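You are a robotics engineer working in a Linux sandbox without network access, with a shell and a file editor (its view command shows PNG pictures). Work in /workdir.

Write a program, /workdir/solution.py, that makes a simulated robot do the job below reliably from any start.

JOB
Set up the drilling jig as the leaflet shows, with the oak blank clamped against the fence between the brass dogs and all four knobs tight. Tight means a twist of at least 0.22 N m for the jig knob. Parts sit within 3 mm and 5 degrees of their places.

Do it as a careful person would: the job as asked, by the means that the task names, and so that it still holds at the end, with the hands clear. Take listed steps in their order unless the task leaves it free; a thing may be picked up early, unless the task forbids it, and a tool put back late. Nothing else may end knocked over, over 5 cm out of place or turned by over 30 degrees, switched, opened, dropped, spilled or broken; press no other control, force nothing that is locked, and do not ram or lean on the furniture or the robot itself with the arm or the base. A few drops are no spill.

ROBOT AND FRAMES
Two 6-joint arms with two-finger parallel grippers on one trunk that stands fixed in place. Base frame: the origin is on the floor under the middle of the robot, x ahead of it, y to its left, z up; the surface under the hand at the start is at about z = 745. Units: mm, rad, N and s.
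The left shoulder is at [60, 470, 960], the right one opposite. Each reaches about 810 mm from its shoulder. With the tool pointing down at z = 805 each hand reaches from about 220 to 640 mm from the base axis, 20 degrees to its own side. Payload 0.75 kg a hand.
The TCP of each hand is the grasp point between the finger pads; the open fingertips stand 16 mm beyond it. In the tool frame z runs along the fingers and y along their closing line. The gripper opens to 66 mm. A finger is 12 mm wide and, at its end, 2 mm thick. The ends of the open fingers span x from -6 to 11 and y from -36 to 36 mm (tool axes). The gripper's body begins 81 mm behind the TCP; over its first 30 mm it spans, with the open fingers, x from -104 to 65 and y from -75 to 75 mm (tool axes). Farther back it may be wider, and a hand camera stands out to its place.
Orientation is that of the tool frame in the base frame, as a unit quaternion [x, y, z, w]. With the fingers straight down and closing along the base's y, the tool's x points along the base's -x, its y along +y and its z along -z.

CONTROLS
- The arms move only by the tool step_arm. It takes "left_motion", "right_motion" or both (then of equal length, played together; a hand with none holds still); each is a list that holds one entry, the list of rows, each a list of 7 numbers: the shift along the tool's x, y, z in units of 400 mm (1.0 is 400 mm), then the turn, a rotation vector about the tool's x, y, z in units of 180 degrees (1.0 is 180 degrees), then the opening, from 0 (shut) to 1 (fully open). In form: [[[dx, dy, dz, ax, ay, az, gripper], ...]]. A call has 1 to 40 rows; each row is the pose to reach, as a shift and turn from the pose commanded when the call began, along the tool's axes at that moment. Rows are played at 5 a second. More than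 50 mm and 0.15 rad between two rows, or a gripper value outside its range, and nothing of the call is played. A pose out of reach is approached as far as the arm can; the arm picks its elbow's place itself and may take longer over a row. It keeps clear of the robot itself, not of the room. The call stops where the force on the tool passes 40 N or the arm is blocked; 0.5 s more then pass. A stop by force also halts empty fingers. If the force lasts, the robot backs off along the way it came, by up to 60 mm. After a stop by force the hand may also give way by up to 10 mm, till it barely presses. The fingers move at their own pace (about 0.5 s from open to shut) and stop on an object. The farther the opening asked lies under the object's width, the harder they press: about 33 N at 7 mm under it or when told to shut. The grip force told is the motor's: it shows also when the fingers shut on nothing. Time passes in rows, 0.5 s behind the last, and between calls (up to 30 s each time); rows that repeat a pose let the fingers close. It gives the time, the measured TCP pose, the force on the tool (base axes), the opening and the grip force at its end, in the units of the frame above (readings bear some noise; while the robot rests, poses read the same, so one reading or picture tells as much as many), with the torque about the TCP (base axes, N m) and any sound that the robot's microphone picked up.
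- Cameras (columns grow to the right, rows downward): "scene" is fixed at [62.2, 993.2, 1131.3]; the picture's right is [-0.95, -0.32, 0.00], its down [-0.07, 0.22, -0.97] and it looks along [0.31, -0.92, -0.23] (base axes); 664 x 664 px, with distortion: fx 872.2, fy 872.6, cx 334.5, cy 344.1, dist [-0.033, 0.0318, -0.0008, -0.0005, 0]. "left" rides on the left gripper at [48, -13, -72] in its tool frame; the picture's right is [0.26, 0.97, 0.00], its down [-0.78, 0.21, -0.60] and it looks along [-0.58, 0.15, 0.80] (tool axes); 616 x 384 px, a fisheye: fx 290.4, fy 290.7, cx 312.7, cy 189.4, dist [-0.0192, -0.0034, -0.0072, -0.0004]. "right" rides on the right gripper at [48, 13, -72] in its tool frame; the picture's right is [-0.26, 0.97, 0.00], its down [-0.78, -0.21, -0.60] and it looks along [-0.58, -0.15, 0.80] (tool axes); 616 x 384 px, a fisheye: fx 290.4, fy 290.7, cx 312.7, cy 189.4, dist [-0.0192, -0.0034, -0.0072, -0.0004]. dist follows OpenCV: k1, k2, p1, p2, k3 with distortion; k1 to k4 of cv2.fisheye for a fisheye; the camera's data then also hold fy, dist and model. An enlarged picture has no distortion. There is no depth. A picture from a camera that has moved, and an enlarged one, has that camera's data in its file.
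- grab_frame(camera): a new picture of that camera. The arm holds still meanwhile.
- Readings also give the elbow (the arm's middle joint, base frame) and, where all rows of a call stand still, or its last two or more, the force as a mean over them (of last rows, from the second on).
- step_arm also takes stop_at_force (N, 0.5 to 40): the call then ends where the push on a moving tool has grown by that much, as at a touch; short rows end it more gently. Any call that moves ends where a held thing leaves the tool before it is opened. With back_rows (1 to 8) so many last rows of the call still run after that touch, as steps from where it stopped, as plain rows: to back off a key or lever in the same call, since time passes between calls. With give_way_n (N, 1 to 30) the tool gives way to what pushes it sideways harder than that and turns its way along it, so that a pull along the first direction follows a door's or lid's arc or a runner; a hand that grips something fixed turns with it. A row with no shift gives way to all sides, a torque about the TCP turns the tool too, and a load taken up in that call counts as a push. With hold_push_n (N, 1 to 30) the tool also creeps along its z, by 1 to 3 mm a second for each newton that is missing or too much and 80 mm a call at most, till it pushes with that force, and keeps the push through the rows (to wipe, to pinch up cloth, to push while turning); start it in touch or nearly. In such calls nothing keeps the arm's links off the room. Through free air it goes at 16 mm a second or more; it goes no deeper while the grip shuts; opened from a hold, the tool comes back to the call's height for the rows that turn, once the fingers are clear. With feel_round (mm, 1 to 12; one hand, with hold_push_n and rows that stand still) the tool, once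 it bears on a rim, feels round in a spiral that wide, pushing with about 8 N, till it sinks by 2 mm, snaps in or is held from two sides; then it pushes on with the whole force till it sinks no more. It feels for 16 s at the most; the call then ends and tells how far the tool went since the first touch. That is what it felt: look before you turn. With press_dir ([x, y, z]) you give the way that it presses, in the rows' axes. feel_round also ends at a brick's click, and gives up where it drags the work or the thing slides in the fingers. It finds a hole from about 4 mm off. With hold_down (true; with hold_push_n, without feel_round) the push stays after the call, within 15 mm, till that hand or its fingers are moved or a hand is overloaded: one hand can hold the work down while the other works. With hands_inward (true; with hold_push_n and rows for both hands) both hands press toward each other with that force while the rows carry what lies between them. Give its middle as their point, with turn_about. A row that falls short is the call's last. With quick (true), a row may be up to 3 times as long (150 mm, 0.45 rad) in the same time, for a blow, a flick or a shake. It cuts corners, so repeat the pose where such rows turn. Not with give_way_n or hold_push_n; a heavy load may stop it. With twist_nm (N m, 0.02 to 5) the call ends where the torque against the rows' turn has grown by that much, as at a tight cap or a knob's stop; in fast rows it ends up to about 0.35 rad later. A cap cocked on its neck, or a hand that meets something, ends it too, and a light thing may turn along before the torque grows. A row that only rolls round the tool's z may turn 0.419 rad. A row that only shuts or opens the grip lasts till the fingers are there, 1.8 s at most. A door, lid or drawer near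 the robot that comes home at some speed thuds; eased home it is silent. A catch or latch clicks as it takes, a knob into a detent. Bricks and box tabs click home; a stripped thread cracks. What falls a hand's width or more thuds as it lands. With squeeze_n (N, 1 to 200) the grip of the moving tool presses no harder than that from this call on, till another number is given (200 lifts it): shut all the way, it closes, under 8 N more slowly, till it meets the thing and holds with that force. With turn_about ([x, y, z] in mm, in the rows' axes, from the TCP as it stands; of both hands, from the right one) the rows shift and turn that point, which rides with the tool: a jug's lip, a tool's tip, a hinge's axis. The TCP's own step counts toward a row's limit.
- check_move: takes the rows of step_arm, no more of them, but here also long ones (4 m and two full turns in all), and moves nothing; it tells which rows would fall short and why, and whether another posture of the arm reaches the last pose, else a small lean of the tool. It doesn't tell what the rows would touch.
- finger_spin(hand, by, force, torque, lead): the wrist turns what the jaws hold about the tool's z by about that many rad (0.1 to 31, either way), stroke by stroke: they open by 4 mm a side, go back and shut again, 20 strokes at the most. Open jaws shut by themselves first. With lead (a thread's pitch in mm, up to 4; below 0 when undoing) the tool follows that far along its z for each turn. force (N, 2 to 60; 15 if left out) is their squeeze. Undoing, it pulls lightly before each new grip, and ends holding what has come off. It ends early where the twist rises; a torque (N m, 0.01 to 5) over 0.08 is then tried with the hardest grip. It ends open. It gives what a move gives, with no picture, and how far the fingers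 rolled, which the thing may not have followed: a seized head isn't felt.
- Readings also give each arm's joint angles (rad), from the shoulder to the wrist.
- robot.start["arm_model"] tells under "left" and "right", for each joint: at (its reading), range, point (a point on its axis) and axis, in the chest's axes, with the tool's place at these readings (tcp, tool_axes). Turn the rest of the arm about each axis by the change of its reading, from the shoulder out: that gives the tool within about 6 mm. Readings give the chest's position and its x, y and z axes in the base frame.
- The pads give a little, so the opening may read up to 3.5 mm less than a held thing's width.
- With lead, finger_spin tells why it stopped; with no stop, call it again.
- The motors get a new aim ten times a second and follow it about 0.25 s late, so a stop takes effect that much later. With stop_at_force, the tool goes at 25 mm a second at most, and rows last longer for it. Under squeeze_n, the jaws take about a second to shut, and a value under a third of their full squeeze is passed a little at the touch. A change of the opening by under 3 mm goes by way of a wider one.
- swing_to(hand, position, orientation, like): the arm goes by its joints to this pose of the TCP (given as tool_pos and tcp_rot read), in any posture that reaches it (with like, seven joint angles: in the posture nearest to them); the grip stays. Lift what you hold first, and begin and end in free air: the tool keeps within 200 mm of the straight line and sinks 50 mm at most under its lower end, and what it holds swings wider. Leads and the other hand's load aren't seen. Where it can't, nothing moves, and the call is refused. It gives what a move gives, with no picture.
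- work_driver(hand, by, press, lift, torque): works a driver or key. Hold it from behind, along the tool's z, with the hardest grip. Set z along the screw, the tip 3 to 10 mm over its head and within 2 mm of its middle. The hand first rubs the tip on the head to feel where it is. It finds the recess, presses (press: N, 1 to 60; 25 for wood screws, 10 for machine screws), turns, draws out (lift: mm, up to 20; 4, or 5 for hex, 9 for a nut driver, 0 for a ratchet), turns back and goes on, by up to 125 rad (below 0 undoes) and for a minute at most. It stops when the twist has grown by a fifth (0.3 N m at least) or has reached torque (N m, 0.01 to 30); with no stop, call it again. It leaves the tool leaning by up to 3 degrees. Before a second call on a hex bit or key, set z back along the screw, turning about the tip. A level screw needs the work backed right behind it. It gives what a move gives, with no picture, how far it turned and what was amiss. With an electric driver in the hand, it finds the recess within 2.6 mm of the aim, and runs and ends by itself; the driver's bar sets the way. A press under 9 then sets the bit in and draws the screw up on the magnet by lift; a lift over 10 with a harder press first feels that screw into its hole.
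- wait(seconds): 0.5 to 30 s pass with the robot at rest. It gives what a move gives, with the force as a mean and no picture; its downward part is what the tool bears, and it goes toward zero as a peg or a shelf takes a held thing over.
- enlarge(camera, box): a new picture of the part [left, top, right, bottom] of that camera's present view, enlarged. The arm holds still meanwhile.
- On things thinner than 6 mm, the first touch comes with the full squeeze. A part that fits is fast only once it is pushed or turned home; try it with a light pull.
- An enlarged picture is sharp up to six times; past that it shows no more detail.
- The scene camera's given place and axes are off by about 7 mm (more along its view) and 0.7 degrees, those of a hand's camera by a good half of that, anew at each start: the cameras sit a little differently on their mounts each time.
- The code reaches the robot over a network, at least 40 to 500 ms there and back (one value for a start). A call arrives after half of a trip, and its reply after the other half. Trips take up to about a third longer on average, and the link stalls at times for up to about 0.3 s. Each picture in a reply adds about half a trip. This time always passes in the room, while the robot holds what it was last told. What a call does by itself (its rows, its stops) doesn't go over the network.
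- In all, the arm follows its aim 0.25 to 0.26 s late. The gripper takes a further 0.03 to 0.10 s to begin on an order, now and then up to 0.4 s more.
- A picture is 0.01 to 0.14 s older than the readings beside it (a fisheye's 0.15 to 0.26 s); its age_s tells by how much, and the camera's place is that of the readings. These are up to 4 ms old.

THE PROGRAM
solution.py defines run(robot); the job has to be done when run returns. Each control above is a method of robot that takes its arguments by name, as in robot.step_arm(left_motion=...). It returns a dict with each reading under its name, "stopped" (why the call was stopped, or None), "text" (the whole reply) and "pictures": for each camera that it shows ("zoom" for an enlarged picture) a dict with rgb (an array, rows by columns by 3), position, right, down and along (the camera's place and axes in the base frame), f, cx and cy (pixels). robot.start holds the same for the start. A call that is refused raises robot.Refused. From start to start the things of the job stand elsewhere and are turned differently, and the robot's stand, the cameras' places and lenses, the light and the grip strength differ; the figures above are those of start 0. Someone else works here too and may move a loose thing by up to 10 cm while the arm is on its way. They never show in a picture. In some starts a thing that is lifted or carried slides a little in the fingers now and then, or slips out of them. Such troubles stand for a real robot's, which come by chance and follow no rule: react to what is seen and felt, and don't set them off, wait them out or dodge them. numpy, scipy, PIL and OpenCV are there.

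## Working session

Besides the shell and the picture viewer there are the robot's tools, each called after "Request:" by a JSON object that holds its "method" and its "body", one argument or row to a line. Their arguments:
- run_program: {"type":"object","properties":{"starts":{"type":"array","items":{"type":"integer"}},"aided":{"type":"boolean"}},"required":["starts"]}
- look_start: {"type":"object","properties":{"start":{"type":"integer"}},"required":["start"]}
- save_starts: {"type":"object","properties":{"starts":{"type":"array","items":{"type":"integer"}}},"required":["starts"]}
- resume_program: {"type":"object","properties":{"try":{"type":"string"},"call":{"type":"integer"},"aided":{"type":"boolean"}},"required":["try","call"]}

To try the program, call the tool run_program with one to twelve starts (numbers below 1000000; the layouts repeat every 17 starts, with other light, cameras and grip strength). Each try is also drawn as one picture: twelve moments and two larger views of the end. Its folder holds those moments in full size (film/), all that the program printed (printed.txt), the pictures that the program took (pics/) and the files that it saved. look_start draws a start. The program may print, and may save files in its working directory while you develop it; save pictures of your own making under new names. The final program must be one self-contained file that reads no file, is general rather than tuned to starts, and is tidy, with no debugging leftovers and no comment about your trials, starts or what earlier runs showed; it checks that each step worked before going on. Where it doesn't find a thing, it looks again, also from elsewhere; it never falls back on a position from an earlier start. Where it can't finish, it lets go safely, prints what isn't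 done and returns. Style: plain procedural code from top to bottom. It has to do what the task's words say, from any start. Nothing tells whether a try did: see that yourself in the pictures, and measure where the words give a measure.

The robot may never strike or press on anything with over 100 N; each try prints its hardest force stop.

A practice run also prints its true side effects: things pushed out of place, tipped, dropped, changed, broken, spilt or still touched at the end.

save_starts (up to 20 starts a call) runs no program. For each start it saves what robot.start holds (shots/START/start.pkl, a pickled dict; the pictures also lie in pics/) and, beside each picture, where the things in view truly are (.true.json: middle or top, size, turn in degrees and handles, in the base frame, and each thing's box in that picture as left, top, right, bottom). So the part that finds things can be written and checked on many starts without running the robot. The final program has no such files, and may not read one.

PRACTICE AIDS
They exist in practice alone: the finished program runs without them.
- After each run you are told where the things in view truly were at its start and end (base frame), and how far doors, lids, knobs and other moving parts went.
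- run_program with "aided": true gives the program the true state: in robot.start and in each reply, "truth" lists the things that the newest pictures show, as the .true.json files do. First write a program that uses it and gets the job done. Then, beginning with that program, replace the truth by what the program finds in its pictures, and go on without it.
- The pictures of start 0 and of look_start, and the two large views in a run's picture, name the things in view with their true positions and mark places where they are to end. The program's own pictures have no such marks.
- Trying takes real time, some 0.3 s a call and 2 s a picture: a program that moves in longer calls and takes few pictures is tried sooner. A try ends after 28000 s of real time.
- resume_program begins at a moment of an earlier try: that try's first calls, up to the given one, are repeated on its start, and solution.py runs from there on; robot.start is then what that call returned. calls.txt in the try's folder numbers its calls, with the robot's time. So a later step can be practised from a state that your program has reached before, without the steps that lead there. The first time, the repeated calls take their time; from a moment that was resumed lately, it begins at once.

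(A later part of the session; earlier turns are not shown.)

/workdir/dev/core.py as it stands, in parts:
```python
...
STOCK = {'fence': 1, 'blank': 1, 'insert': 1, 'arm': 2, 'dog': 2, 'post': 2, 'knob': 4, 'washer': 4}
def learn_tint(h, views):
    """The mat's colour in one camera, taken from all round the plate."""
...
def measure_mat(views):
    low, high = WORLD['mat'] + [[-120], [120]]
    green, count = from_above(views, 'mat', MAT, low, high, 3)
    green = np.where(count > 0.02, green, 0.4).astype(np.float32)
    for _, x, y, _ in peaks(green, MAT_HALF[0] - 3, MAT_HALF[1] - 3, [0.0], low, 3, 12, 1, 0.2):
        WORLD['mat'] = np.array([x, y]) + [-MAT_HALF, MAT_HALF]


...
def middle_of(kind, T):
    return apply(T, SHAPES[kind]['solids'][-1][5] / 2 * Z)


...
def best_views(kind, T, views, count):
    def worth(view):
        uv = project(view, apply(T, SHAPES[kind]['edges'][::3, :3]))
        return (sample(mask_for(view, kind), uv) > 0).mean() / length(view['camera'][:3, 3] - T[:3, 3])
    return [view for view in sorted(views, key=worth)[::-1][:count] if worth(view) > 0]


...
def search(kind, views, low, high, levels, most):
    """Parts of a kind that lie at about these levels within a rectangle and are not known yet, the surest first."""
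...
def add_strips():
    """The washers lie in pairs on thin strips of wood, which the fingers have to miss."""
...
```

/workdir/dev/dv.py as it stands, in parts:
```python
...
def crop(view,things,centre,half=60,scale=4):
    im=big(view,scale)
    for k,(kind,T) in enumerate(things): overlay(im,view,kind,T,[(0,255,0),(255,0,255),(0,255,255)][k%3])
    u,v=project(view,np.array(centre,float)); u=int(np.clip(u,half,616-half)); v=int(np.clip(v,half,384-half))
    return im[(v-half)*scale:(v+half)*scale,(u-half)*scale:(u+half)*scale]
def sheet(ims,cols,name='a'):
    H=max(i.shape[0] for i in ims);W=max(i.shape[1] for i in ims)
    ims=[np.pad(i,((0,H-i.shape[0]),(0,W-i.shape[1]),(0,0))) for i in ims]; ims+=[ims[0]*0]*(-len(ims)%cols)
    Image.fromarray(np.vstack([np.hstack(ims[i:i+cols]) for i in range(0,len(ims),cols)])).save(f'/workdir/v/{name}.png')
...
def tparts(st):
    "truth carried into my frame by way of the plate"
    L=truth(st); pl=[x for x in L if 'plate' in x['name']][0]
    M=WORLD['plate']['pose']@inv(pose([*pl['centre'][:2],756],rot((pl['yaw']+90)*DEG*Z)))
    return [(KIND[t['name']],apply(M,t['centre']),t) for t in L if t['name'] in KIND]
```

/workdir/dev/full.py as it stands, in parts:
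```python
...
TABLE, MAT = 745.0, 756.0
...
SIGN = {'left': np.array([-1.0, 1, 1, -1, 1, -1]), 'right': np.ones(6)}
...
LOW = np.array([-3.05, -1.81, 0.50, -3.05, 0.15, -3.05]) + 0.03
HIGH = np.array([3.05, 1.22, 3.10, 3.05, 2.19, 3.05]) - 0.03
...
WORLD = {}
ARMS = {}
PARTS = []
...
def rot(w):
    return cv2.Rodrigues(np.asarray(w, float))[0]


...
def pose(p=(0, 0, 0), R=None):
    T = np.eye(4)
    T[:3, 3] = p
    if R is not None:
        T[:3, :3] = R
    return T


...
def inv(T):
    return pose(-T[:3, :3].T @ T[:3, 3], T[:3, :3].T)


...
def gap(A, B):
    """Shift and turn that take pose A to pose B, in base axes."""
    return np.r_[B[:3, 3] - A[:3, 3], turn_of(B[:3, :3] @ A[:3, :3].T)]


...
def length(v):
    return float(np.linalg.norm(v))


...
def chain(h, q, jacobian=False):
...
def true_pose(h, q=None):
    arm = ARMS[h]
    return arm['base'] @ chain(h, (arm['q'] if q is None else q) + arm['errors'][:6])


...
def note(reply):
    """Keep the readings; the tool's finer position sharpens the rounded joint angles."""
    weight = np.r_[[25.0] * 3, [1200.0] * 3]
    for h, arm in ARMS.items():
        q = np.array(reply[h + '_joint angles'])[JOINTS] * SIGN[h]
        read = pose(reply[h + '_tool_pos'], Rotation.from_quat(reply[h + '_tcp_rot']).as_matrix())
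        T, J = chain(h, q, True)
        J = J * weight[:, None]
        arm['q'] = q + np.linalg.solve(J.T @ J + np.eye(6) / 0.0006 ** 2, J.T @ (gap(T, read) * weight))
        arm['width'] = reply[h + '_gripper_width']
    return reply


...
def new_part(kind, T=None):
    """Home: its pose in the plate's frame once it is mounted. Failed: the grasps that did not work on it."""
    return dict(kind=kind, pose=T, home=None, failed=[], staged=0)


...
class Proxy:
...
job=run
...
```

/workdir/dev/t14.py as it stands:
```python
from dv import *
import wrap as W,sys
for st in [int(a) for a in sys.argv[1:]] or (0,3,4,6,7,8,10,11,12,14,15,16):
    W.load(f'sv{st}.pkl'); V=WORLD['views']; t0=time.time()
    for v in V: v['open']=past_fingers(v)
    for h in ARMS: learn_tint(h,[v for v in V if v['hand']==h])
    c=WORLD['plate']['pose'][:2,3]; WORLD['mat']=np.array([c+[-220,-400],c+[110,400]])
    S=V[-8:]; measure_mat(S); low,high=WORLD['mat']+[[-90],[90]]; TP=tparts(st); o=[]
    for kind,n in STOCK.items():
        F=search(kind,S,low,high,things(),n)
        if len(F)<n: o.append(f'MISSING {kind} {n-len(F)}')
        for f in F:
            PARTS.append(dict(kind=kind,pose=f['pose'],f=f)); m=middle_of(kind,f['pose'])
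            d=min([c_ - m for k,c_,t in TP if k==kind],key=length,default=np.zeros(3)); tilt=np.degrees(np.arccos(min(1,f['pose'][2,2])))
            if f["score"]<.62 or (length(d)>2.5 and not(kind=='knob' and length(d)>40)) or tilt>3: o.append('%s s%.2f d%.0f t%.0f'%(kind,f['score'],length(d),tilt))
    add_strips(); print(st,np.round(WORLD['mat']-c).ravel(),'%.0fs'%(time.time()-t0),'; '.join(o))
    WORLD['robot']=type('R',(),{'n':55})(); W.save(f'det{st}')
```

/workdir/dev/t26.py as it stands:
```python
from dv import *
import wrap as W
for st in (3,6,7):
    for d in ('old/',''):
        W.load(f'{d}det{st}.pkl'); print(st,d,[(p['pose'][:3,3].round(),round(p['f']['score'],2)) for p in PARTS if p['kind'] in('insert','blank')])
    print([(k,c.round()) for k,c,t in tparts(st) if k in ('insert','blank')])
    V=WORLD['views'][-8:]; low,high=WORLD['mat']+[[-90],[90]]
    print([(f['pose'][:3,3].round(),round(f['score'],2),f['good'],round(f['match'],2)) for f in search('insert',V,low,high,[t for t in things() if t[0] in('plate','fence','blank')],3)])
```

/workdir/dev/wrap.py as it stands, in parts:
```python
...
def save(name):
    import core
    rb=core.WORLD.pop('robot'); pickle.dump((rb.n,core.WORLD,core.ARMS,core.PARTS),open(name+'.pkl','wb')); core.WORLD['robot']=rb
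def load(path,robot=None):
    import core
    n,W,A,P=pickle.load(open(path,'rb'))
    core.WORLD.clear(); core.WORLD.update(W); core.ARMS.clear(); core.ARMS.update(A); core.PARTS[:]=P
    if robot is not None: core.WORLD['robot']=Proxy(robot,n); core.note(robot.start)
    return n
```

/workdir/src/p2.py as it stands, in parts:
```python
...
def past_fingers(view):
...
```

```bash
    """The part's pose on the plate near a place, from here or else from two other sides; None if it is not there."""
    found = see_at(part, place, look(h), rises, play)
    for yaw in (0.7, -0.7):
        if not found['sure']:
            for view in views_of([apply(WORLD['plate']['pose'], place[:3, 3])], 190, yaw):
                found = see_at(part, place, view, rises, play)
    return found['pose'] if found['sure'] else None
'''
open('src/p6.py','w').write(s)
sub('src/p1.py','''PARTS = []

''','''PARTS = []


class GaveUp(Exception):
    """The job cannot go on."""

''')
E
cat > src/p7.py <<'E'


# ---------------------------------------------------------------- pushing with the fingertips

PRESS_POINTS = {'insert': [(0, 0, 18), (10, 0, 18), (-10, 0, 18), (0, 10, 18), (0, -10, 18)], 'fence': [(-95, 0, 36), (95, 0, 36)],
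                'arm': [(-24, 0, 14)], 'dog': [(0, 0, 40)], 'post': [(0, 0, 45)]}


def fingertip_plan(maps, places):
    """The hand, and its pose about its shut fingertips, that reaches all these places most easily."""
    options = [(max(strain(h, shifted(G, place)) for place in places) + (abs(tilt) / 18) ** 1.5, h, G)
               for h, yaw, tilt in product(ARMS, range(0, 360, 15), TILTS) for G in [grasp_at(0, yaw * DEG, tilt * DEG, 0, 0)]]
    best = (np.inf, None, None)
    for cost, h, G in sorted(options, key=lambda option: option[0]):
        if cost < best[0]:
            best = min(best, (cost + max(crowding(maps, shifted(G, place), 0) for place in places), h, G), key=lambda option: option[0])
    if best[1] is None:
        raise GaveUp('no hand reaches there')
    return best[1:]


def press_home(part):
    """Press a part that stands proud down at its highest side; returns the hand used."""
    top = max(apply(part['pose'], PRESS_POINTS[part['kind']]), key=lambda point: point[2])
    h, G = fingertip_plan(clearance_maps(things(part)), [top + 3 * Z])
    T, tip = shifted(G, top), inv(G)[:3, 3]
    if travel(h, shifted(T, 25 * Z), 0):
        poise(h, T, tip, 6, 5.0)
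        line_up(h, T, tip, 1.0, 0.1)
        r = dab(h, T, tip, 0.022)
        print('  pressed', h, gap(T, true_pose(h))[:3], r[h + '_ft_force'])  # dev
        withdraw(h)
    return h


def push_to_fence(part, home):
    """Push the blank across the plate until it bears on the fence; returns the hand used."""
    plate = WORLD['plate']['pose']
    back = (inv(plate) @ part['pose'])[0, 3] - 25
    first, last = apply(plate, [[back - 12, 0, 37], [home[0, 3] - 25, 0, 37]])
    h, G = fingertip_plan(clearance_maps(things(part)), [first, last])
    tips = apply(G, fingers(0))
    ahead = plate[:3, 0]
    bulge = (tips[tips[:, 2] < 12] @ ahead).max()
    start = shifted(G, first + (4 - bulge) * ahead)
    if travel(h, shifted(start, 35 * Z), 0):
        move_to(h, start, 6.0)
        r = move_to(h, shifted(G, last + (7 - bulge) * ahead), 3.0, free=False)
        print('  pushed', h, 'tilt %.0f' % np.degrees(np.arccos(-G[2, 2])), apply(inv(plate), apply(true_pose(h) @ inv(G), bulge * ahead)), WORLD['robot'].log[-1]['r'][h + '_ft_force'])  # dev
        move_to(h, shifted(true_pose(h), -9 * ahead), 5.0, free=False)
        move_to(h, shifted(true_pose(h), 60 * Z), 13.0, opening=0)
        set_fingers(h, FULL_OPENING)
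    return h


# ---------------------------------------------------------------- knobs

PITCH, LOBE = 1.25, np.pi / 3
KNOB_OPENING, KNOB_SQUEEZE, KNOB_TWIST = 58.0, 13.0, 0.3


def arc(h, K, G, start, end):
    """Joint targets that turn the hand, at G on a knob, round the knob's axis in K."""
    count = int(abs(end - start) / (0.39 if G[2, 2] < -0.99999999 else 0.135)) + 1
    targets = [joints_near(h, K @ spin(start + (end - start) * (k + 1) / count) @ G) for k in range(count)]
    return [q for q in targets if q is not None] or [ARMS[h]['q']]


def start_thread(h, seat_of):
    """Set the knob on its stud and turn it a little; it has caught the thread when it cannot be lifted."""
    part = ARMS[h]['held']
    for attempt in range(3):
        if attempt:
            shoulder(h, -0.015, 3.0)
            poise(h, seat_of(True) @ inv(part['grip']), part['grip'][:3, 3], 10, 15.0)
        if not find_way_in(h, seat_of, 0, 1.2, 0, 1.8):
            return False
        seat = seat_of(False)
        drive(h, arc(h, shifted(held_pose(h), -3 * Z), inv(part['grip']), 0, -FIRST_TURN), 40.0, free=False)
        low = height_over(h, seat)
        print('  turned', gap(seat, held_pose(h)) * [1, 1, 1, 57, 57, 57], WORLD['robot'].log[-1]['r'][h + '_ft_force'])  # dev
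        shoulder(h, -0.014)
        print('  pulled', gap(seat, held_pose(h)) * [1, 1, 1, 57, 57, 57], WORLD['robot'].log[-1]['r'][h + '_ft_force'])  # dev
        if holding(h) and height_over(h, seat) < low + 3:
            return True
    return False


def stroke_plan(part):
    """The hand and grasp that turn a knob farthest at a time, and the knob's headings between which they can."""
    maps, options = clearance_maps(things(part)), []
    K, step = pose(part['pose'][:3, 3]), 5 * DEG
    for h, grasp in product(ARMS, GRASPS['knob']):
        poses = [K @ spin(k * step) @ grasp['pose'] for k in range(72)]
        joints = [joints_for(h, T, 0.05) if strain(h, T) < np.inf else None for T in poses]
        free = [q is not None and q[2] > 0.62 and crowding(maps, shifted(T, -7 * Z), KNOB_OPENING) < 2 for q, T in zip(joints, poses)]
        run = 0
        for k in range(1, 144):
            here, before = k % 72, (k - 1) % 72
            run = run + 1 if free[here] and free[before] and np.abs(joints[here] - joints[before]).max() < 0.3 else 0
            if run * step > LOBE / 2:
                options.append((4.5 / (run * step) + 0.4 * grasp['cost'], h, grasp['pose'], (k - run) * step, k * step))
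    if not options:
        raise GaveUp('no hand can turn the knob')
    return min(options, key=lambda option: option[0])[1:]


def stroke(h, K, G, start, end):
    """Shut the fingers on the knob and turn it; returns the twist about the fingers' axis at the end."""
    arm = ARMS[h]
    commands = lead(h, arm['q'], arc(h, K, G, start, end), np.inf)[0]
    reply = send(h, [arm['q'] + arm['lag'][:, 0]] * 5 + commands + commands[-1:], 0, squeeze_n=KNOB_SQUEEZE)
    print('  stroke %.0f' % np.degrees(start - end), gap(K @ spin(end), true_pose(h) @ inv(G)) * [1, 1, 1, 57, 57, 57], 'w', arm['width'], reply[h + '_finger_force'], 'tq %.2f' % (-np.dot(reply[h + '_torque'], true_pose(h)[:3, 2])), 'F', reply[h + '_ft_force'], reply['time_s'])  # dev
    return -np.dot(reply[h + '_torque'], true_pose(h)[:3, 2]) if 31 < arm['width'] < 43 else 0.0


def swing_back(h, K, G, start, end):
    """Open the fingers and carry them round the knob."""
    arm = ARMS[h]
    commands = lead(h, arm['q'], arc(h, K, G, start, end), np.inf)[0]
    send(h, [arm['q'] + arm['lag'][:, 0]] * 2 * (arm['opening'] == 0) + commands, KNOB_OPENING)


def see_knob(h, part):
    """The knob's place and heading as seen from between the open fingers, or None."""
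    found = see_at(part, part['home'], look(h), (0,), 2.0)
    if not found['sure']:
        return None
    part['home'] = pose([*part['home'][:2, 3], found['pose'][2, 3]], rot(heading(found['pose']) * Z))
    move_plate(WORLD['plate']['pose'])
    return pose(found['world'][:3, 3]), heading(found['world'])


def tighten(part, home):
    """Screw a started knob down in strokes. The fingers' light squeeze limits the twist: they slip once
    the knob is tight. It counts as tight when it sits on its seat and withstands a measured twist."""
    h, G, low, high = stroke_plan(part)
    print('tighten', h, 'tilt %.0f window %.0f' % (np.degrees(np.arccos(-G[2, 2])), np.degrees(high - low)), 'call', WORLD['robot'].n)  # dev
    K, angle = pose(part['pose'][:3, 3]), (low + high) / 2
    if not travel(h, shifted(K @ spin(angle) @ G, 35 * Z), KNOB_OPENING):
        return False
    seen, tight, stuck, turned = see_knob(h, part), False, False, 0.0
    if seen:
        move_to(h, seen[0] @ spin(angle) @ G, 7.0)
    while seen and not tight and turned < 60:
        K, phase = seen
        above = part['home'][2, 3] - home[2, 3]
        blind = max(above - 1.5, 0) / PITCH * 2 * np.pi
        for _ in range(int(np.clip(blind / (high - low), 1, 3))):
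            start = high - (high - phase) % LOBE
            start = start if start - low > LOBE / 3 else high
            end = max(low, start - 0.17) if stuck else low
            if not blind and not stuck and abs(wrap(start - end, LOBE)) < LOBE / 4:
                end = start - LOBE * (np.round((start - end) / LOBE) - 0.3)
            swing_back(h, K, G, angle, start)
            twist_felt = stroke(h, K, G, start, end)
            K, angle, phase = shifted(K, -(start - end) / (2 * np.pi) * PITCH * Z), end, end
            turned += max(start - end, 0.5)
        set_fingers(h, KNOB_OPENING, 2)
        seen = see_knob(h, part)
        slipped = bool(seen) and abs(wrap(seen[1] - end, LOBE)) > (0.08 if stuck else 0.15)
        tight = stuck and slipped and twist_felt > KNOB_TWIST * -G[2, 2]
        stuck = slipped and part['home'][2, 3] - home[2, 3] < 2
        print('   above %.1f' % (part['home'][2, 3] - home[2, 3]), seen and 'slip %.0f' % np.degrees(wrap(seen[1] - end, LOBE)), 'turned %.1f' % turned, tight)  # dev
    set_fingers(h, KNOB_OPENING, 1, squeeze_n=200)
    withdraw(h)
    overview(h)
    return tight
E
cat > src/p8.py <<'E'


# ---------------------------------------------------------------- the job

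# the leaflet's steps in order: part, its name, and its place (mm) and heading (degrees) on the plate
STEPS = [('insert', 'square insert', (29, 0, 12), 0), ('fence', 'fence', (70, 0, 30), 90)] + [
    (kind, f'{side} {name}'.strip(), (x, sign * y, z), yaw)
    for kind, name, (x, y, z), yaw in [('washer', 'fence washer', (70, 120, 66), 0), ('knob', 'fence knob', (70, 120, 68), 0),
                                       ('dog', 'brass dog', (30, 90.2, 10), 0), ('blank', 'oak blank', (31, 0, 30), 90),
                                       ('post', 'heel post', (-70, 55, 12), 0), ('arm', 'clamp arm', (-22, 55, 48), 0),
                                       ('washer', 'clamp washer', (-22, 55, 62), 0), ('knob', 'clamp knob', (-22, 55, 64), 0)]
    for side, sign in ([('right', -1), ('left', 1)] if y else [('', 0)])]


def find_plate(robot):
    """Find the plate in the first pictures, or else from other places high over the table."""
    views = [make_view(h, robot.start['pictures'][h]) for h in ('right', 'left')]
    places = [('right', -250, 0.2), ('right', -60, 0.3), ('right', -450, 0.2), ('left', 100, 0.3), ('left', 300, 0.2)]
    while views or places:
        if not views:
            h, y, tilt = places.pop(0)
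            travel(h, hand_pose([360, y, 1000], 0, tilt))
            views.append(look(h))
        view = views.pop(0)
        found = search_plate(view)
        if found:
            WORLD['plate']['pose'] = found['pose']
            add_sighting(view, found)
            solve_errors()
            return view['hand']
    raise GaveUp('the plate is not to be seen')


def get_bearings(robot):
    """Find the plate, calibrate both arms on it and find the loose parts."""
    WORLD.update(plate=new_part('plate'), mat=np.array([[200.0, -800], [750, 800]]), refuted=[])
    PARTS.extend(new_part(kind) for kind, count in STOCK.items() for _ in range(count))
    for h, arm in ARMS.items():
        resync(h, arm['command'])
    first = find_plate(robot)
    WORLD['mat'] = WORLD['plate']['pose'][:2, 3] + [-50, 0] + np.array([-MAT_HALF, MAT_HALF])
    close = [view for h in sorted(ARMS, key=lambda h: h != first) for view in calibrate(h, 9)]
    views = first_survey()
    for view in close + views:
        aim_view(view)
    for h in ARMS:
        learn_tint(h, [view for view in close + views if view['hand'] == h])
    measure_mat(views)
    bounds = WORLD['mat'] + [[-90], [90]]
    if not locate(STOCK, views, bounds, 0.6):
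        views += second_survey()
        locate(STOCK, views, bounds, 0.45)
    add_strips()
    WORLD['log'] += [('survey', view, 'plate', WORLD['plate'].copy()) for view in close + views]  # dev


def next_plan(kind, home):
    """The best plan to bring a loose part of a kind to a home, or None. Parts on that home's side come first."""
    plate = WORLD['plate']['pose']
    goal = plate @ shifted(home, FITS[kind]['free'])
    loose = [part for part in PARTS if part['kind'] == kind and part['pose'] is not None and part['home'] is None]
    best, plans = np.inf, [None]
    for aside, part in sorted(((abs(p['pose'][1, 3] - plate[1, 3] - 2.5 * home[1, 3]) / 250, p) for p in loose), key=lambda option: option[0]):
        if aside + EASY / 2 < best:
            plan = plan_for(part, goal)
            if plan['cost'] + aside < best:
                best = plan['cost'] + aside
                plans.append(plan)
    return plans[-1]


def put_back(h):
    """Lift the held part clear and return it to where it was taken from."""
    part = ARMS[h]['held']
    move_to(h, shifted(true_pose(h), 40 * Z), 6.0, free=False)
    if holding(h):
        set_down(h, part['last'], part['last'])
    else:
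        lose(part, held_pose(h))


def settle(h, part, home):
    """Check a part that was let go at its seat, and push or press it the rest of the way; says whether it is home."""
    kind = part['kind']
    home = min(variants(kind, home), key=lambda V: length(gap(WORLD['plate']['pose'] @ V, part['pose'])[3:]))
    place = shifted(home, np.array(FITS[kind]['free']) * [1, 1, 0] + 7.5 * Z * (kind == 'knob'))
    for attempt in range(4):
        found = check_at(h, part, place, (0,) if kind in ('knob', 'washer') else (0, 5, 10), 3.0 if kind == 'blank' else 0.7)
        if found is None:
            lose(part, part['pose'])
            return False
        part['pose'] = WORLD['plate']['pose'] @ found
        miss = gap(home, found)
        proud = kind in PRESS_POINTS and apply(found, PRESS_POINTS[kind])[:, 2].max() - apply(home, PRESS_POINTS[kind])[:, 2].max()
        if kind == 'blank' and miss[2] < 3 and miss[0] < -1.5 and attempt < 3:
            h, place = push_to_fence(part, home), home
        elif proud > 1.3 + 0.5 * attempt and length(miss[:2]) < 4 and attempt < 3:
            h, place = press_home(part), pose([*found[:2, 3], home[2, 3]], home[:3, :3])
        else:
            break
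    if length(miss[:2]) > 3 or miss[2] > {'knob': 12, 'washer': 6}.get(kind, 3):
        return False
    part['home'] = pose([*home[:2, 3], found[2, 3]], rot(heading(found) * Z)) if kind == 'knob' else home
    move_plate(WORLD['plate']['pose'])
    return True


def install(kind, home):
    """Bring one part of a kind to its home on the plate, trying again whenever a step fails; returns the part."""
    for _ in range(10):
        for part in missing(kind):
            if 'last' in part:
                look_for(kind, part.pop('last'))
        plan = next_plan(kind, home)
        if plan is None:
            if missing(kind) and look_for(kind):
                continue
            raise GaveUp('it is not to be seen, or no hand can take it to its place')
        h, part = plan['hand'], plan['part']
        print('==', kind, home[:3, 3], h, 'cost %.1f' % plan['cost'], 'staged' * ('lands' in plan), 'call', WORLD['robot'].n, WORLD['robot'].log[-1]['r'].get('time_s'))  # dev
        if not pick(plan):
            continue
        if 'lands' in plan:
            set_down(h, plan['target'], plan['lands'])
            part['staged'] += 1
            part['failed'].remove(plan['key'])
        elif not put_in(plan):
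            put_back(h)
        else:
            let_go(h)
            if part['pose'] is not None and settle(h, part, home):
                if kind == 'fence':
                    overview(h)
                return part
    raise GaveUp('it did not go in')


def run(robot):
    begin(robot)
    WORLD['log'] = []  # dev
    steps = list(STEPS)
    try:
        get_bearings(robot)
        while steps:
            keep_state(len(STEPS) - len(steps))  # dev
            kind, _, place, yaw = steps[0]
            home = pose(place, rot(yaw * DEG * Z))
            part = install(kind, home)
            if kind == 'knob' and not (tighten(part, home) or tighten(part, home)):
                raise GaveUp('it did not come tight')
            steps.pop(0)
        print('The jig is set up.')
    except (GaveUp, robot.Refused) as reason:
        print(f'Stopped at the {steps[0][1]}: {reason}. Not done: {", ".join(step[1] for step in steps)}.')
    for h, arm in ARMS.items():
        if arm['held']:
            put_back(h)
        park(h)
E
cat > src/devtail.py <<'E'


import contextlib, pickle, time, traceback
np.set_printoptions(suppress=True, linewidth=220, precision=1)
class Proxy:
    def __init__(s,robot,n=0): s.r=robot; s.start=robot.start; s.Refused=robot.Refused; s.n=n; s.log=[]
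    def __getattr__(s,name):
        f=getattr(s.r,name)
        def g(**kw):
            t=time.time(); before={h:a['command'].copy() for h,a in ARMS.items()}; r=f(**kw); s.n+=1
            s.log.append(dict(before=before,kw=kw,n=s.n,name=name,dt=time.time()-t,rows=len((kw.get('left_motion') or kw.get('right_motion') or [[]])[0]),r={k:v for k,v in r.items() if k!='pictures'}) if name!='grab_frame' else dict(s.log[-1] if s.log else dict(r={}),n=s.n,name=name,rows=0,before=before,dt=time.time()-t))
            odd=' | '.join(l for l in r['text'].split('\n') if not l.startswith(('left','right','chest','time'))) if name=='step_arm' else ''
            if r.get('stopped') or odd: print('#',s.n,'STOPPED' if r.get('stopped') else 'NOTE',r.get('stopped'),odd[:200])
            return r
        return g
def keep_state(k):
    W={a:b for a,b in WORLD.items() if a not in('robot','log')}; pickle.dump((WORLD['robot'].n,W,ARMS,PARTS),open(f'state{k}.pkl','wb'))
def dump():
    L=[(t,dict(v,rgb=cv2.imencode('.png',v['rgb'])[1],clear=np.packbits(v['clear']),open=np.packbits(v['open'])),k,f) for t,v,k,f in WORLD.get('log',[])]
    pickle.dump(L,open('views.pkl','wb')); pickle.dump(WORLD['robot'].log,open('calls.pkl','wb'))
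job=run
def run(robot):
    t0=time.time(); rb=Proxy(robot)
    with open('out.txt','w',buffering=1) as f, contextlib.redirect_stdout(f):
        try: job(rb)
        except Exception: traceback.print_exc(file=f)
        dump(); print('calls',rb.n,'real %d'%(time.time()-t0))
    print(''.join(open('out.txt').readlines()[-2:])[:300])
E
cat > src/build.sh <<'E'
#!/bin/bash
cd /workdir/src; cat p[0-9].py > /workdir/dev/core.py; cat p[0-9].py devtail.py > /workdir/dev/full.py
E
src/build.sh; python -m pyflakes dev/full.py 2>&1 | head; python -c "
import sys; sys.path.insert(0,'dev'); import full; print(full.STEPS)"; df -h /workdir | tail -1; du -sh runs
```

```text
python3.13: No module named pyflakes
[('insert', 'square insert', (29, 0, 12), 0), ('fence', 'fence', (70, 0, 30), 90), ('washer', 'right fence washer', (70, -120, 66), 0), ('washer', 'left fence washer', (70, 120, 66), 0), ('knob', 'right fence knob', (70, -120, 68), 0), ('knob', 'left fence knob', (70, 120, 68), 0), ('dog', 'right brass dog', (30, -90.2, 10), 0), ('dog', 'left brass dog', (30, 90.2, 10), 0), ('blank', 'oak blank', (31, 0, 30), 90), ('post', 'right heel post', (-70, -55, 12), 0), ('post', 'left heel post', (-70, 55, 12), 0), ('arm', 'right clamp arm', (-22, -55, 48), 0), ('arm', 'left clamp arm', (-22, 55, 48), 0), ('washer', 'right clamp washer', (-22, -55, 62), 0), ('washer', 'left clamp washer', (-22, 55, 62), 0), ('knob', 'right clamp knob', (-22, -55, 64), 0), ('knob', 'left clamp knob', (-22, 55, 64), 0)]
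/dev/vda        252G  3.0G   79G   4% /
577M	runs
```

```bash
cd /workdir; sed -i "s/(\[('right', -1), ('left', 1)\] if y/([('left', 1), ('right', -1)] if y/" src/p8.py; src/build.sh; cat > dev/mock.py <<'E'
import sys,pickle,time,os,contextlib,io
import full as c; from full import *
class Mock:
    class Refused(Exception): pass
    def __init__(s,start): s.start=start; s.q={}; s.w={'left':66,'right':66}; s.t=0; s.cmd={}; s.rows=0
    def reply(s):
        r=dict(stopped=None,text='',time_s=s.t)
        for h in ARMS:
            q=s.q[h]; T=chain(h,q)
            r.update({h+'_joint angles':np.insert(q*SIGN[h],2,0),h+'_tool_pos':T[:3,3],h+'_tcp_rot':Rotation.from_matrix(T[:3,:3]).as_quat(),h+'_gripper_width':s.w[h],h+'_ft_force':[0,0,0],h+'_torque':[0,0,.5],h+'_finger_force':9})
        return r
    def step_arm(s,left_motion=None,right_motion=None,**kw):
        h='left' if left_motion else 'right'; rows=(left_motion or right_motion)[0]; assert 1<=len(rows)<=40
        last=pose()
        for row in rows:
            D=pose(np.array(row[:3])*400,rot(np.array(row[3:6])*np.pi)); d=gap(last,D); roll=length((inv(last)@D)[:2,2])<1e-6 and length(d[:3])<1e-3
            assert length(d[:3])<50 and length(d[3:])<(.419 if roll else .15),(d,roll); assert 0<=row[6]<=1; last=D
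        f=sys._getframe(1)
        while f.f_code.co_name!='send': f=f.f_back
        q=f.f_locals['q']; assert np.all(q>LOW-.08) and np.all(q<HIGH+.08),q
        s.q[h]=q-ARMS[h]['lag'][:,0]; s.t+=len(rows)*.2+.8; s.rows+=len(rows)
        names=[]
        while f: names.append(f); f=f.f_back
        N=[f.f_code.co_name for f in names]
        if 'start_thread' in N and 'shoulder' in N and 'find_way_in' not in N: s.q[h]=ARMS[h]['q']
        s.w[h]=rows[-1][6]*66
        if not s.w[h]: s.w[h]=35 if 'stroke' in N else ARMS[h]['held']['width']-1 if ARMS[h]['held'] else names[N.index('pick')].f_locals['width']-1 if 'pick' in N else 0
        if 'stroke' in N:
            L=names[N.index('stroke')].f_locals; a=min(L['start']-L['end'],s.left); s.left-=a; s.phase=L['start']-a if s.left>0 or a>0 else s.phase
        if 'start_thread' in N: s.left=37; s.phase=0
        return s.reply()
    def grab_frame(s,camera): s.t+=.5; return dict(s.reply(),pictures={camera:None})
    def swing_to(s,**kw): return s.reply()
def fake_fit(kind,start,views,*a,**k):
    f=sys._getframe(1); N=[]
    while f: N.append(f.f_code.co_name); f=f.f_back
    if 'see_knob' in N and kind=='knob':
        z=68 if start[0,3]>WORLD['plate']['pose'][0,3]+20 else 64
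        start=pose([*start[:2,3],MAT+z+M.left/2/np.pi*1.25],rot(M.phase*Z))
    return dict(pose=start,match=1,good=100,seen=1,covariance=np.eye(6))
c.fit=fake_fit; c.filled=lambda *a:1; c.make_view=lambda h,p:dict(tool=true_pose(h)); c.keep_state=lambda k:0; c.learn_lag=lambda *a:0
for st in [int(a) for a in sys.argv[1:]]:
    n,W,A,P=pickle.load(open(f'det{st}.pkl','rb')); M=Mock(None); rb=Proxy(M); t0=time.time()
    def begin(robot):
        WORLD.clear(); WORLD.update(W,robot=robot,refuted=[]); ARMS.clear(); ARMS.update(A); PARTS[:]=[new_part(p['kind'],p['pose']) for p in P]
        for h,a in ARMS.items(): a['adrift']=False; a['lag'][:,1]=0; M.q[h]=a['q']
        robot.log.append(dict(r=M.reply()))
    c.begin=begin; c.get_bearings=lambda r:0
    with open(f'/tmp/mock{st}.txt','w') as f, contextlib.redirect_stdout(f): c.job(rb)
    L=open(f'/tmp/mock{st}.txt').read().split('\n')
    print(st,'cpu %.0f robot %.0f calls %d'%(time.time()-t0,M.t,rb.n),L[-2][:90],'| staged',[l.split()[1] for l in L if 'staged' in l],[' '.join(l.split()[1:6:2]) for l in L if l.startswith('tighten')],[l.split()[1:4:2] for l in L if l.startswith('  pushed')])
E
cd dev; python t14.py 10; timeout 500 python mock.py 0
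```

```text
0 cpu 22 robot 1262 calls 597 The jig is set up. | staged ['dog', 'dog', 'post', 'knob'] ['right 37 115', 'right 0 335', 'right 0 335', 'right 0 335'] [['right', '0']]Traceback (most recent call last):
  File "/workdir/dev/t14.py", line 10, in <module>
    F=search(kind,S,low,high,things(),n)
  File "/workdir/dev/core.py", line 909, in search
    colour = from_above(views, kind, level + height / 2, low, high, 2)[0]
                                     ~~~~~~^~~~~~~~~~~~
ValueError: setting an array element with a sequence. The requested array has an inhomogeneous shape after 1 dimensions. The detected shape was (2,) + inhomogeneous part.
```

```bash
cd /workdir/dev; cat > t14.py <<'E'
from dv import *
import wrap as W,sys,io,contextlib
for st in [int(a) for a in sys.argv[1:]] or (0,3,4,6,7,8,10,11,12,14,15,16):
    W.load(f'sv{st}.pkl'); V=WORLD['views']; t0=time.time(); WORLD['refuted']=[]; WORLD['plate']=new_part('plate',WORLD['plate']['pose']); PARTS.clear()
    for a in ARMS.values(): a['adrift']=False
    for v in V: v['open']=past_fingers(v)
    for h in ARMS: learn_tint(h,[v for v in V if v['hand']==h])
    c=WORLD['plate']['pose'][:2,3]; WORLD['mat']=np.array([c+[-220,-400],c+[110,400]])
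    S=V[-8:]; measure_mat(S); low,high=WORLD['mat']+[[-90],[90]]; TP=tparts(st); o=[]
    for kind,n in STOCK.items():
        F=search(kind,S,low,high,(MAT-3,),n+1)
        if len(F)<n: o.append(f'MISSING {kind} {n-len(F)}')
        if len(F)>n and F[n]['score']>.4: o.append('(extra %s %.2f)'%(kind,F[n]['score']))
        for f in F[:n]:
            PARTS.append(new_part(kind,f['pose'])); m=middle_of(kind,f['pose'])
            d=min([c_ - m for k,c_,t in TP if k==kind],key=length,default=np.zeros(3)); tilt=np.degrees(np.arccos(min(1,f['pose'][2,2])))
            if f["score"]<.66 or (length(d)>2.5 and not(kind=='knob' and length(d)>40)) or tilt>3: o.append('%s s%.2f d%.0f t%.0f'%(kind,f['score'],length(d),tilt))
    add_strips(); print(st,'%.0fs'%(time.time()-t0),'; '.join(o))
    WORLD['robot']=type('R',(),{'n':55})(); W.save(f'det{st}')
E
(python t14.py 0 3 4 6 7 8 > /tmp/a1 &  python t14.py 10 11 12 14 15 16 > /tmp/a2; wait; cat /tmp/a1 /tmp/a2); (python mock.py 3 4 6 7 8 > /tmp/a1 2>&1 &  python mock.py 11 12 14 15 16 > /tmp/a2 2>&1; wait; cat /tmp/a1 /tmp/a2)
```

```text
0 12s (extra fence 0.48); (extra blank 0.51); (extra insert 0.42); (extra dog 0.47); (extra washer 0.66)
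3 12s (extra fence 0.46); (extra insert 0.41); arm s0.92 d1 t10; arm s0.85 d2 t5; (extra dog 0.44); post s0.75 d0 t90; (extra washer 0.70)
4 12s (extra blank 0.50); arm s0.80 d2 t28; (extra post 0.41); (extra washer 0.55)
6 12s (extra blank 0.55); blank s0.89 d3 t1; arm s0.90 d2 t10; dog s0.65 d1 t0; post s0.62 d0 t0; post s0.58 d2 t0; (extra washer 0.50)
7 12s (extra blank 0.49); arm s0.82 d1 t90; (extra dog 0.41); (extra post 0.45); (extra washer 0.47)
8 12s (extra fence 0.48); (extra blank 0.52); blank s0.87 d4 t1; arm s0.83 d1 t13; (extra dog 0.47); (extra post 0.71); (extra washer 0.60)
10 12s (extra blank 0.43); blank s0.73 d3 t1; (extra arm 0.48); arm s0.69 d3 t5; (extra dog 0.62); (extra post 0.48); knob s0.78 d3 t0; knob s0.54 d81 t0; washer s0.48 d224 t0
11 12s (extra blank 0.51); (extra post 0.49); (extra washer 0.80)
12 11s (extra blank 0.47); (extra insert 0.45); (extra dog 0.43); (extra post 0.51); (extra washer 0.67)
14 12s (extra blank 0.45); arm s0.91 d1 t9; (extra dog 0.57); (extra washer 0.48)
15 12s (extra blank 0.52); blank s0.87 d1 t4; (extra insert 0.46); dog s0.81 d3 t1; post s0.61 d1 t90; (extra washer 0.46)
16 11s (extra fence 0.40); (extra arm 0.51); (extra dog 0.43); (extra washer 0.77)
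3 cpu 24 robot 1268 calls 582 The jig is set up. | staged ['dog', 'dog', 'post'] ['right 30 105', 'right 0 340', 'right 0 335', 'right 0 335'] [['right', '0']]
4 cpu 15 robot 1570 calls 708 The jig is set up. | staged ['insert', 'dog', 'arm'] ['left 45 90', 'right 15 125', 'right 30 110', 'right 0 335'] [['right', '15']]
6 cpu 18 robot 1285 calls 614 The jig is set up. | staged ['insert', 'dog', 'dog', 'post', 'knob'] ['right 45 95', 'right 0 335', 'right 0 335', 'right 0 335'] [['right', '0']]
7 cpu 22 robot 1328 calls 612 The jig is set up. | staged ['dog', 'dog', 'post', 'arm', 'knob'] ['right 30 110', 'right 0 335', 'right 0 335', 'right 0 335'] [['right', '0']]
8 cpu 17 robot 1239 calls 577 The jig is set up. | staged ['dog', 'dog', 'post'] ['right 37 110', 'right 0 335', 'right 0 335', 'right 0 335'] [['right', '0']]
11 cpu 12 robot 1117 calls 495 The jig is set up. | staged ['post'] ['right 15 145', 'right 0 335', 'right 0 335', 'right 0 335'] [['right', '0']]
12 cpu 19 robot 1298 calls 587 The jig is set up. | staged ['dog', 'dog', 'knob'] ['right 30 105', 'right 0 335', 'right 0 335', 'right 0 335'] [['right', '0']]
14 cpu 14 robot 1236 calls 580 The jig is set up. | staged ['insert', 'dog', 'dog'] ['right 30 90', 'right 0 335', 'right 0 335', 'right 0 335'] [['right', '0']]
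15 cpu 25 robot 1435 calls 643 The jig is set up. | staged ['dog', 'dog', 'post', 'knob'] ['left 45 65', 'right 0 335', 'right 15 145', 'right 0 335'] [['right', '8']]
16 cpu 12 robot 1532 calls 680 The jig is set up. | staged ['dog'] ['left 45 95', 'right 15 135', 'right 30 115', 'right 0 335'] [['right', '8']]
```

```bash
cd /workdir; ls runs/020_start0/pics | head -8; ls runs/020_start0/pics | wc -l; ls runs/012_start0/pics | head -6; grep -n grab runs/012_start0/calls.txt | head -3; grep -n grab runs/020_start0/calls.txt | sed -n 26,28p; du -sh runs/020_start0/pics; cat dev/t26.py >/dev/null; cd dev; cat > t28.py <<'E'
from dv import *
import wrap as W
ims=[]
for st,kind in [(0,'washer'),(3,'washer'),(11,'washer'),(12,'washer'),(16,'washer'),(8,'washer'),(8,'post'),(10,'dog'),(14,'dog'),(6,'blank'),(10,'washer'),(12,'post')]:
    W.load(f'det{st}.pkl'); V=WORLD['views'][-8:]; low,high=WORLD['mat']+[[-90],[90]]
    if (st,kind)==(10,'washer'): PARTS[:]=[p for p in PARTS if p['kind']!='washer' or p['pose'][0,3]>250]
    PARTS[:]=[p for p in PARTS if list(STOCK).index(p['kind'] if p['kind']!='strip' else 'washer')<=list(STOCK).index(kind)]
    f=search(kind,V,low,high,(MAT-3,),1)[0]; near=best_views(kind,f['pose'],V,3)
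    print(st,kind,f['pose'][:3,3]-WORLD['plate']['pose'][:3,3],round(f['score'],2),f['good'],round(f['match'],2),round(f['seen'],2),len(near))
    ims.append(np.ascontiguousarray(crop(near[0],[(kind,f['pose'])],f['pose'][:3,3],40,3)))
sheet(ims,6)
E
python t28.py
```

```text
073_right.json
073_right.png
075_right.json
075_right.png
085_right.json
085_right.png
103_right.json
103_right.png
42
5:5 8.8 s grab_frame
7:7 13.9 s grab_frame
9:9 19.4 s grab_frame
57:57 112.6 s grab_frame
65:65 126.5 s grab_frame
79:79 155.5 s grab_frame
6.5M	runs/020_start0/pics
0 washer [202.75 186.73 -10.78] 0.47 84 0.49 1.0 3
3 washer [-267.61  428.05   -2.8 ] 0.39 36 0.39 0.82 2
11 washer [-308.48  231.13  -11.03] 0.35 22 0.42 0.48 1
12 washer [-268.18  279.56  -11.09] 0.42 40 0.44 0.81 2
16 washer [-295.54  236.02   -2.6 ] 0.46 34 0.46 0.7 3
8 washer [-302.84   26.94   -3.  ] 0.5 26 0.5 1.0 1
8 post [121.21 291.28 -11.01] 0.0 3 0.18 0.08 3
10 dog [-136.63 -359.97    0.86] 0.1 63 0.42 0.97 3
14 dog [-146.63 -353.      0.74] 0.06 51 0.39 0.85 3
6 blank [  41.17 -257.     24.03] 0.48 167 0.5 0.78 3
10 washer [-305.58   33.06   -3.04] 0.48 25 0.48 1.0 1
12 post [-29.73 365.26  10.44] 0.0 21 0.15 0.69 3ls: cannot access 'runs/012_start0/pics': No such file or directory
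```

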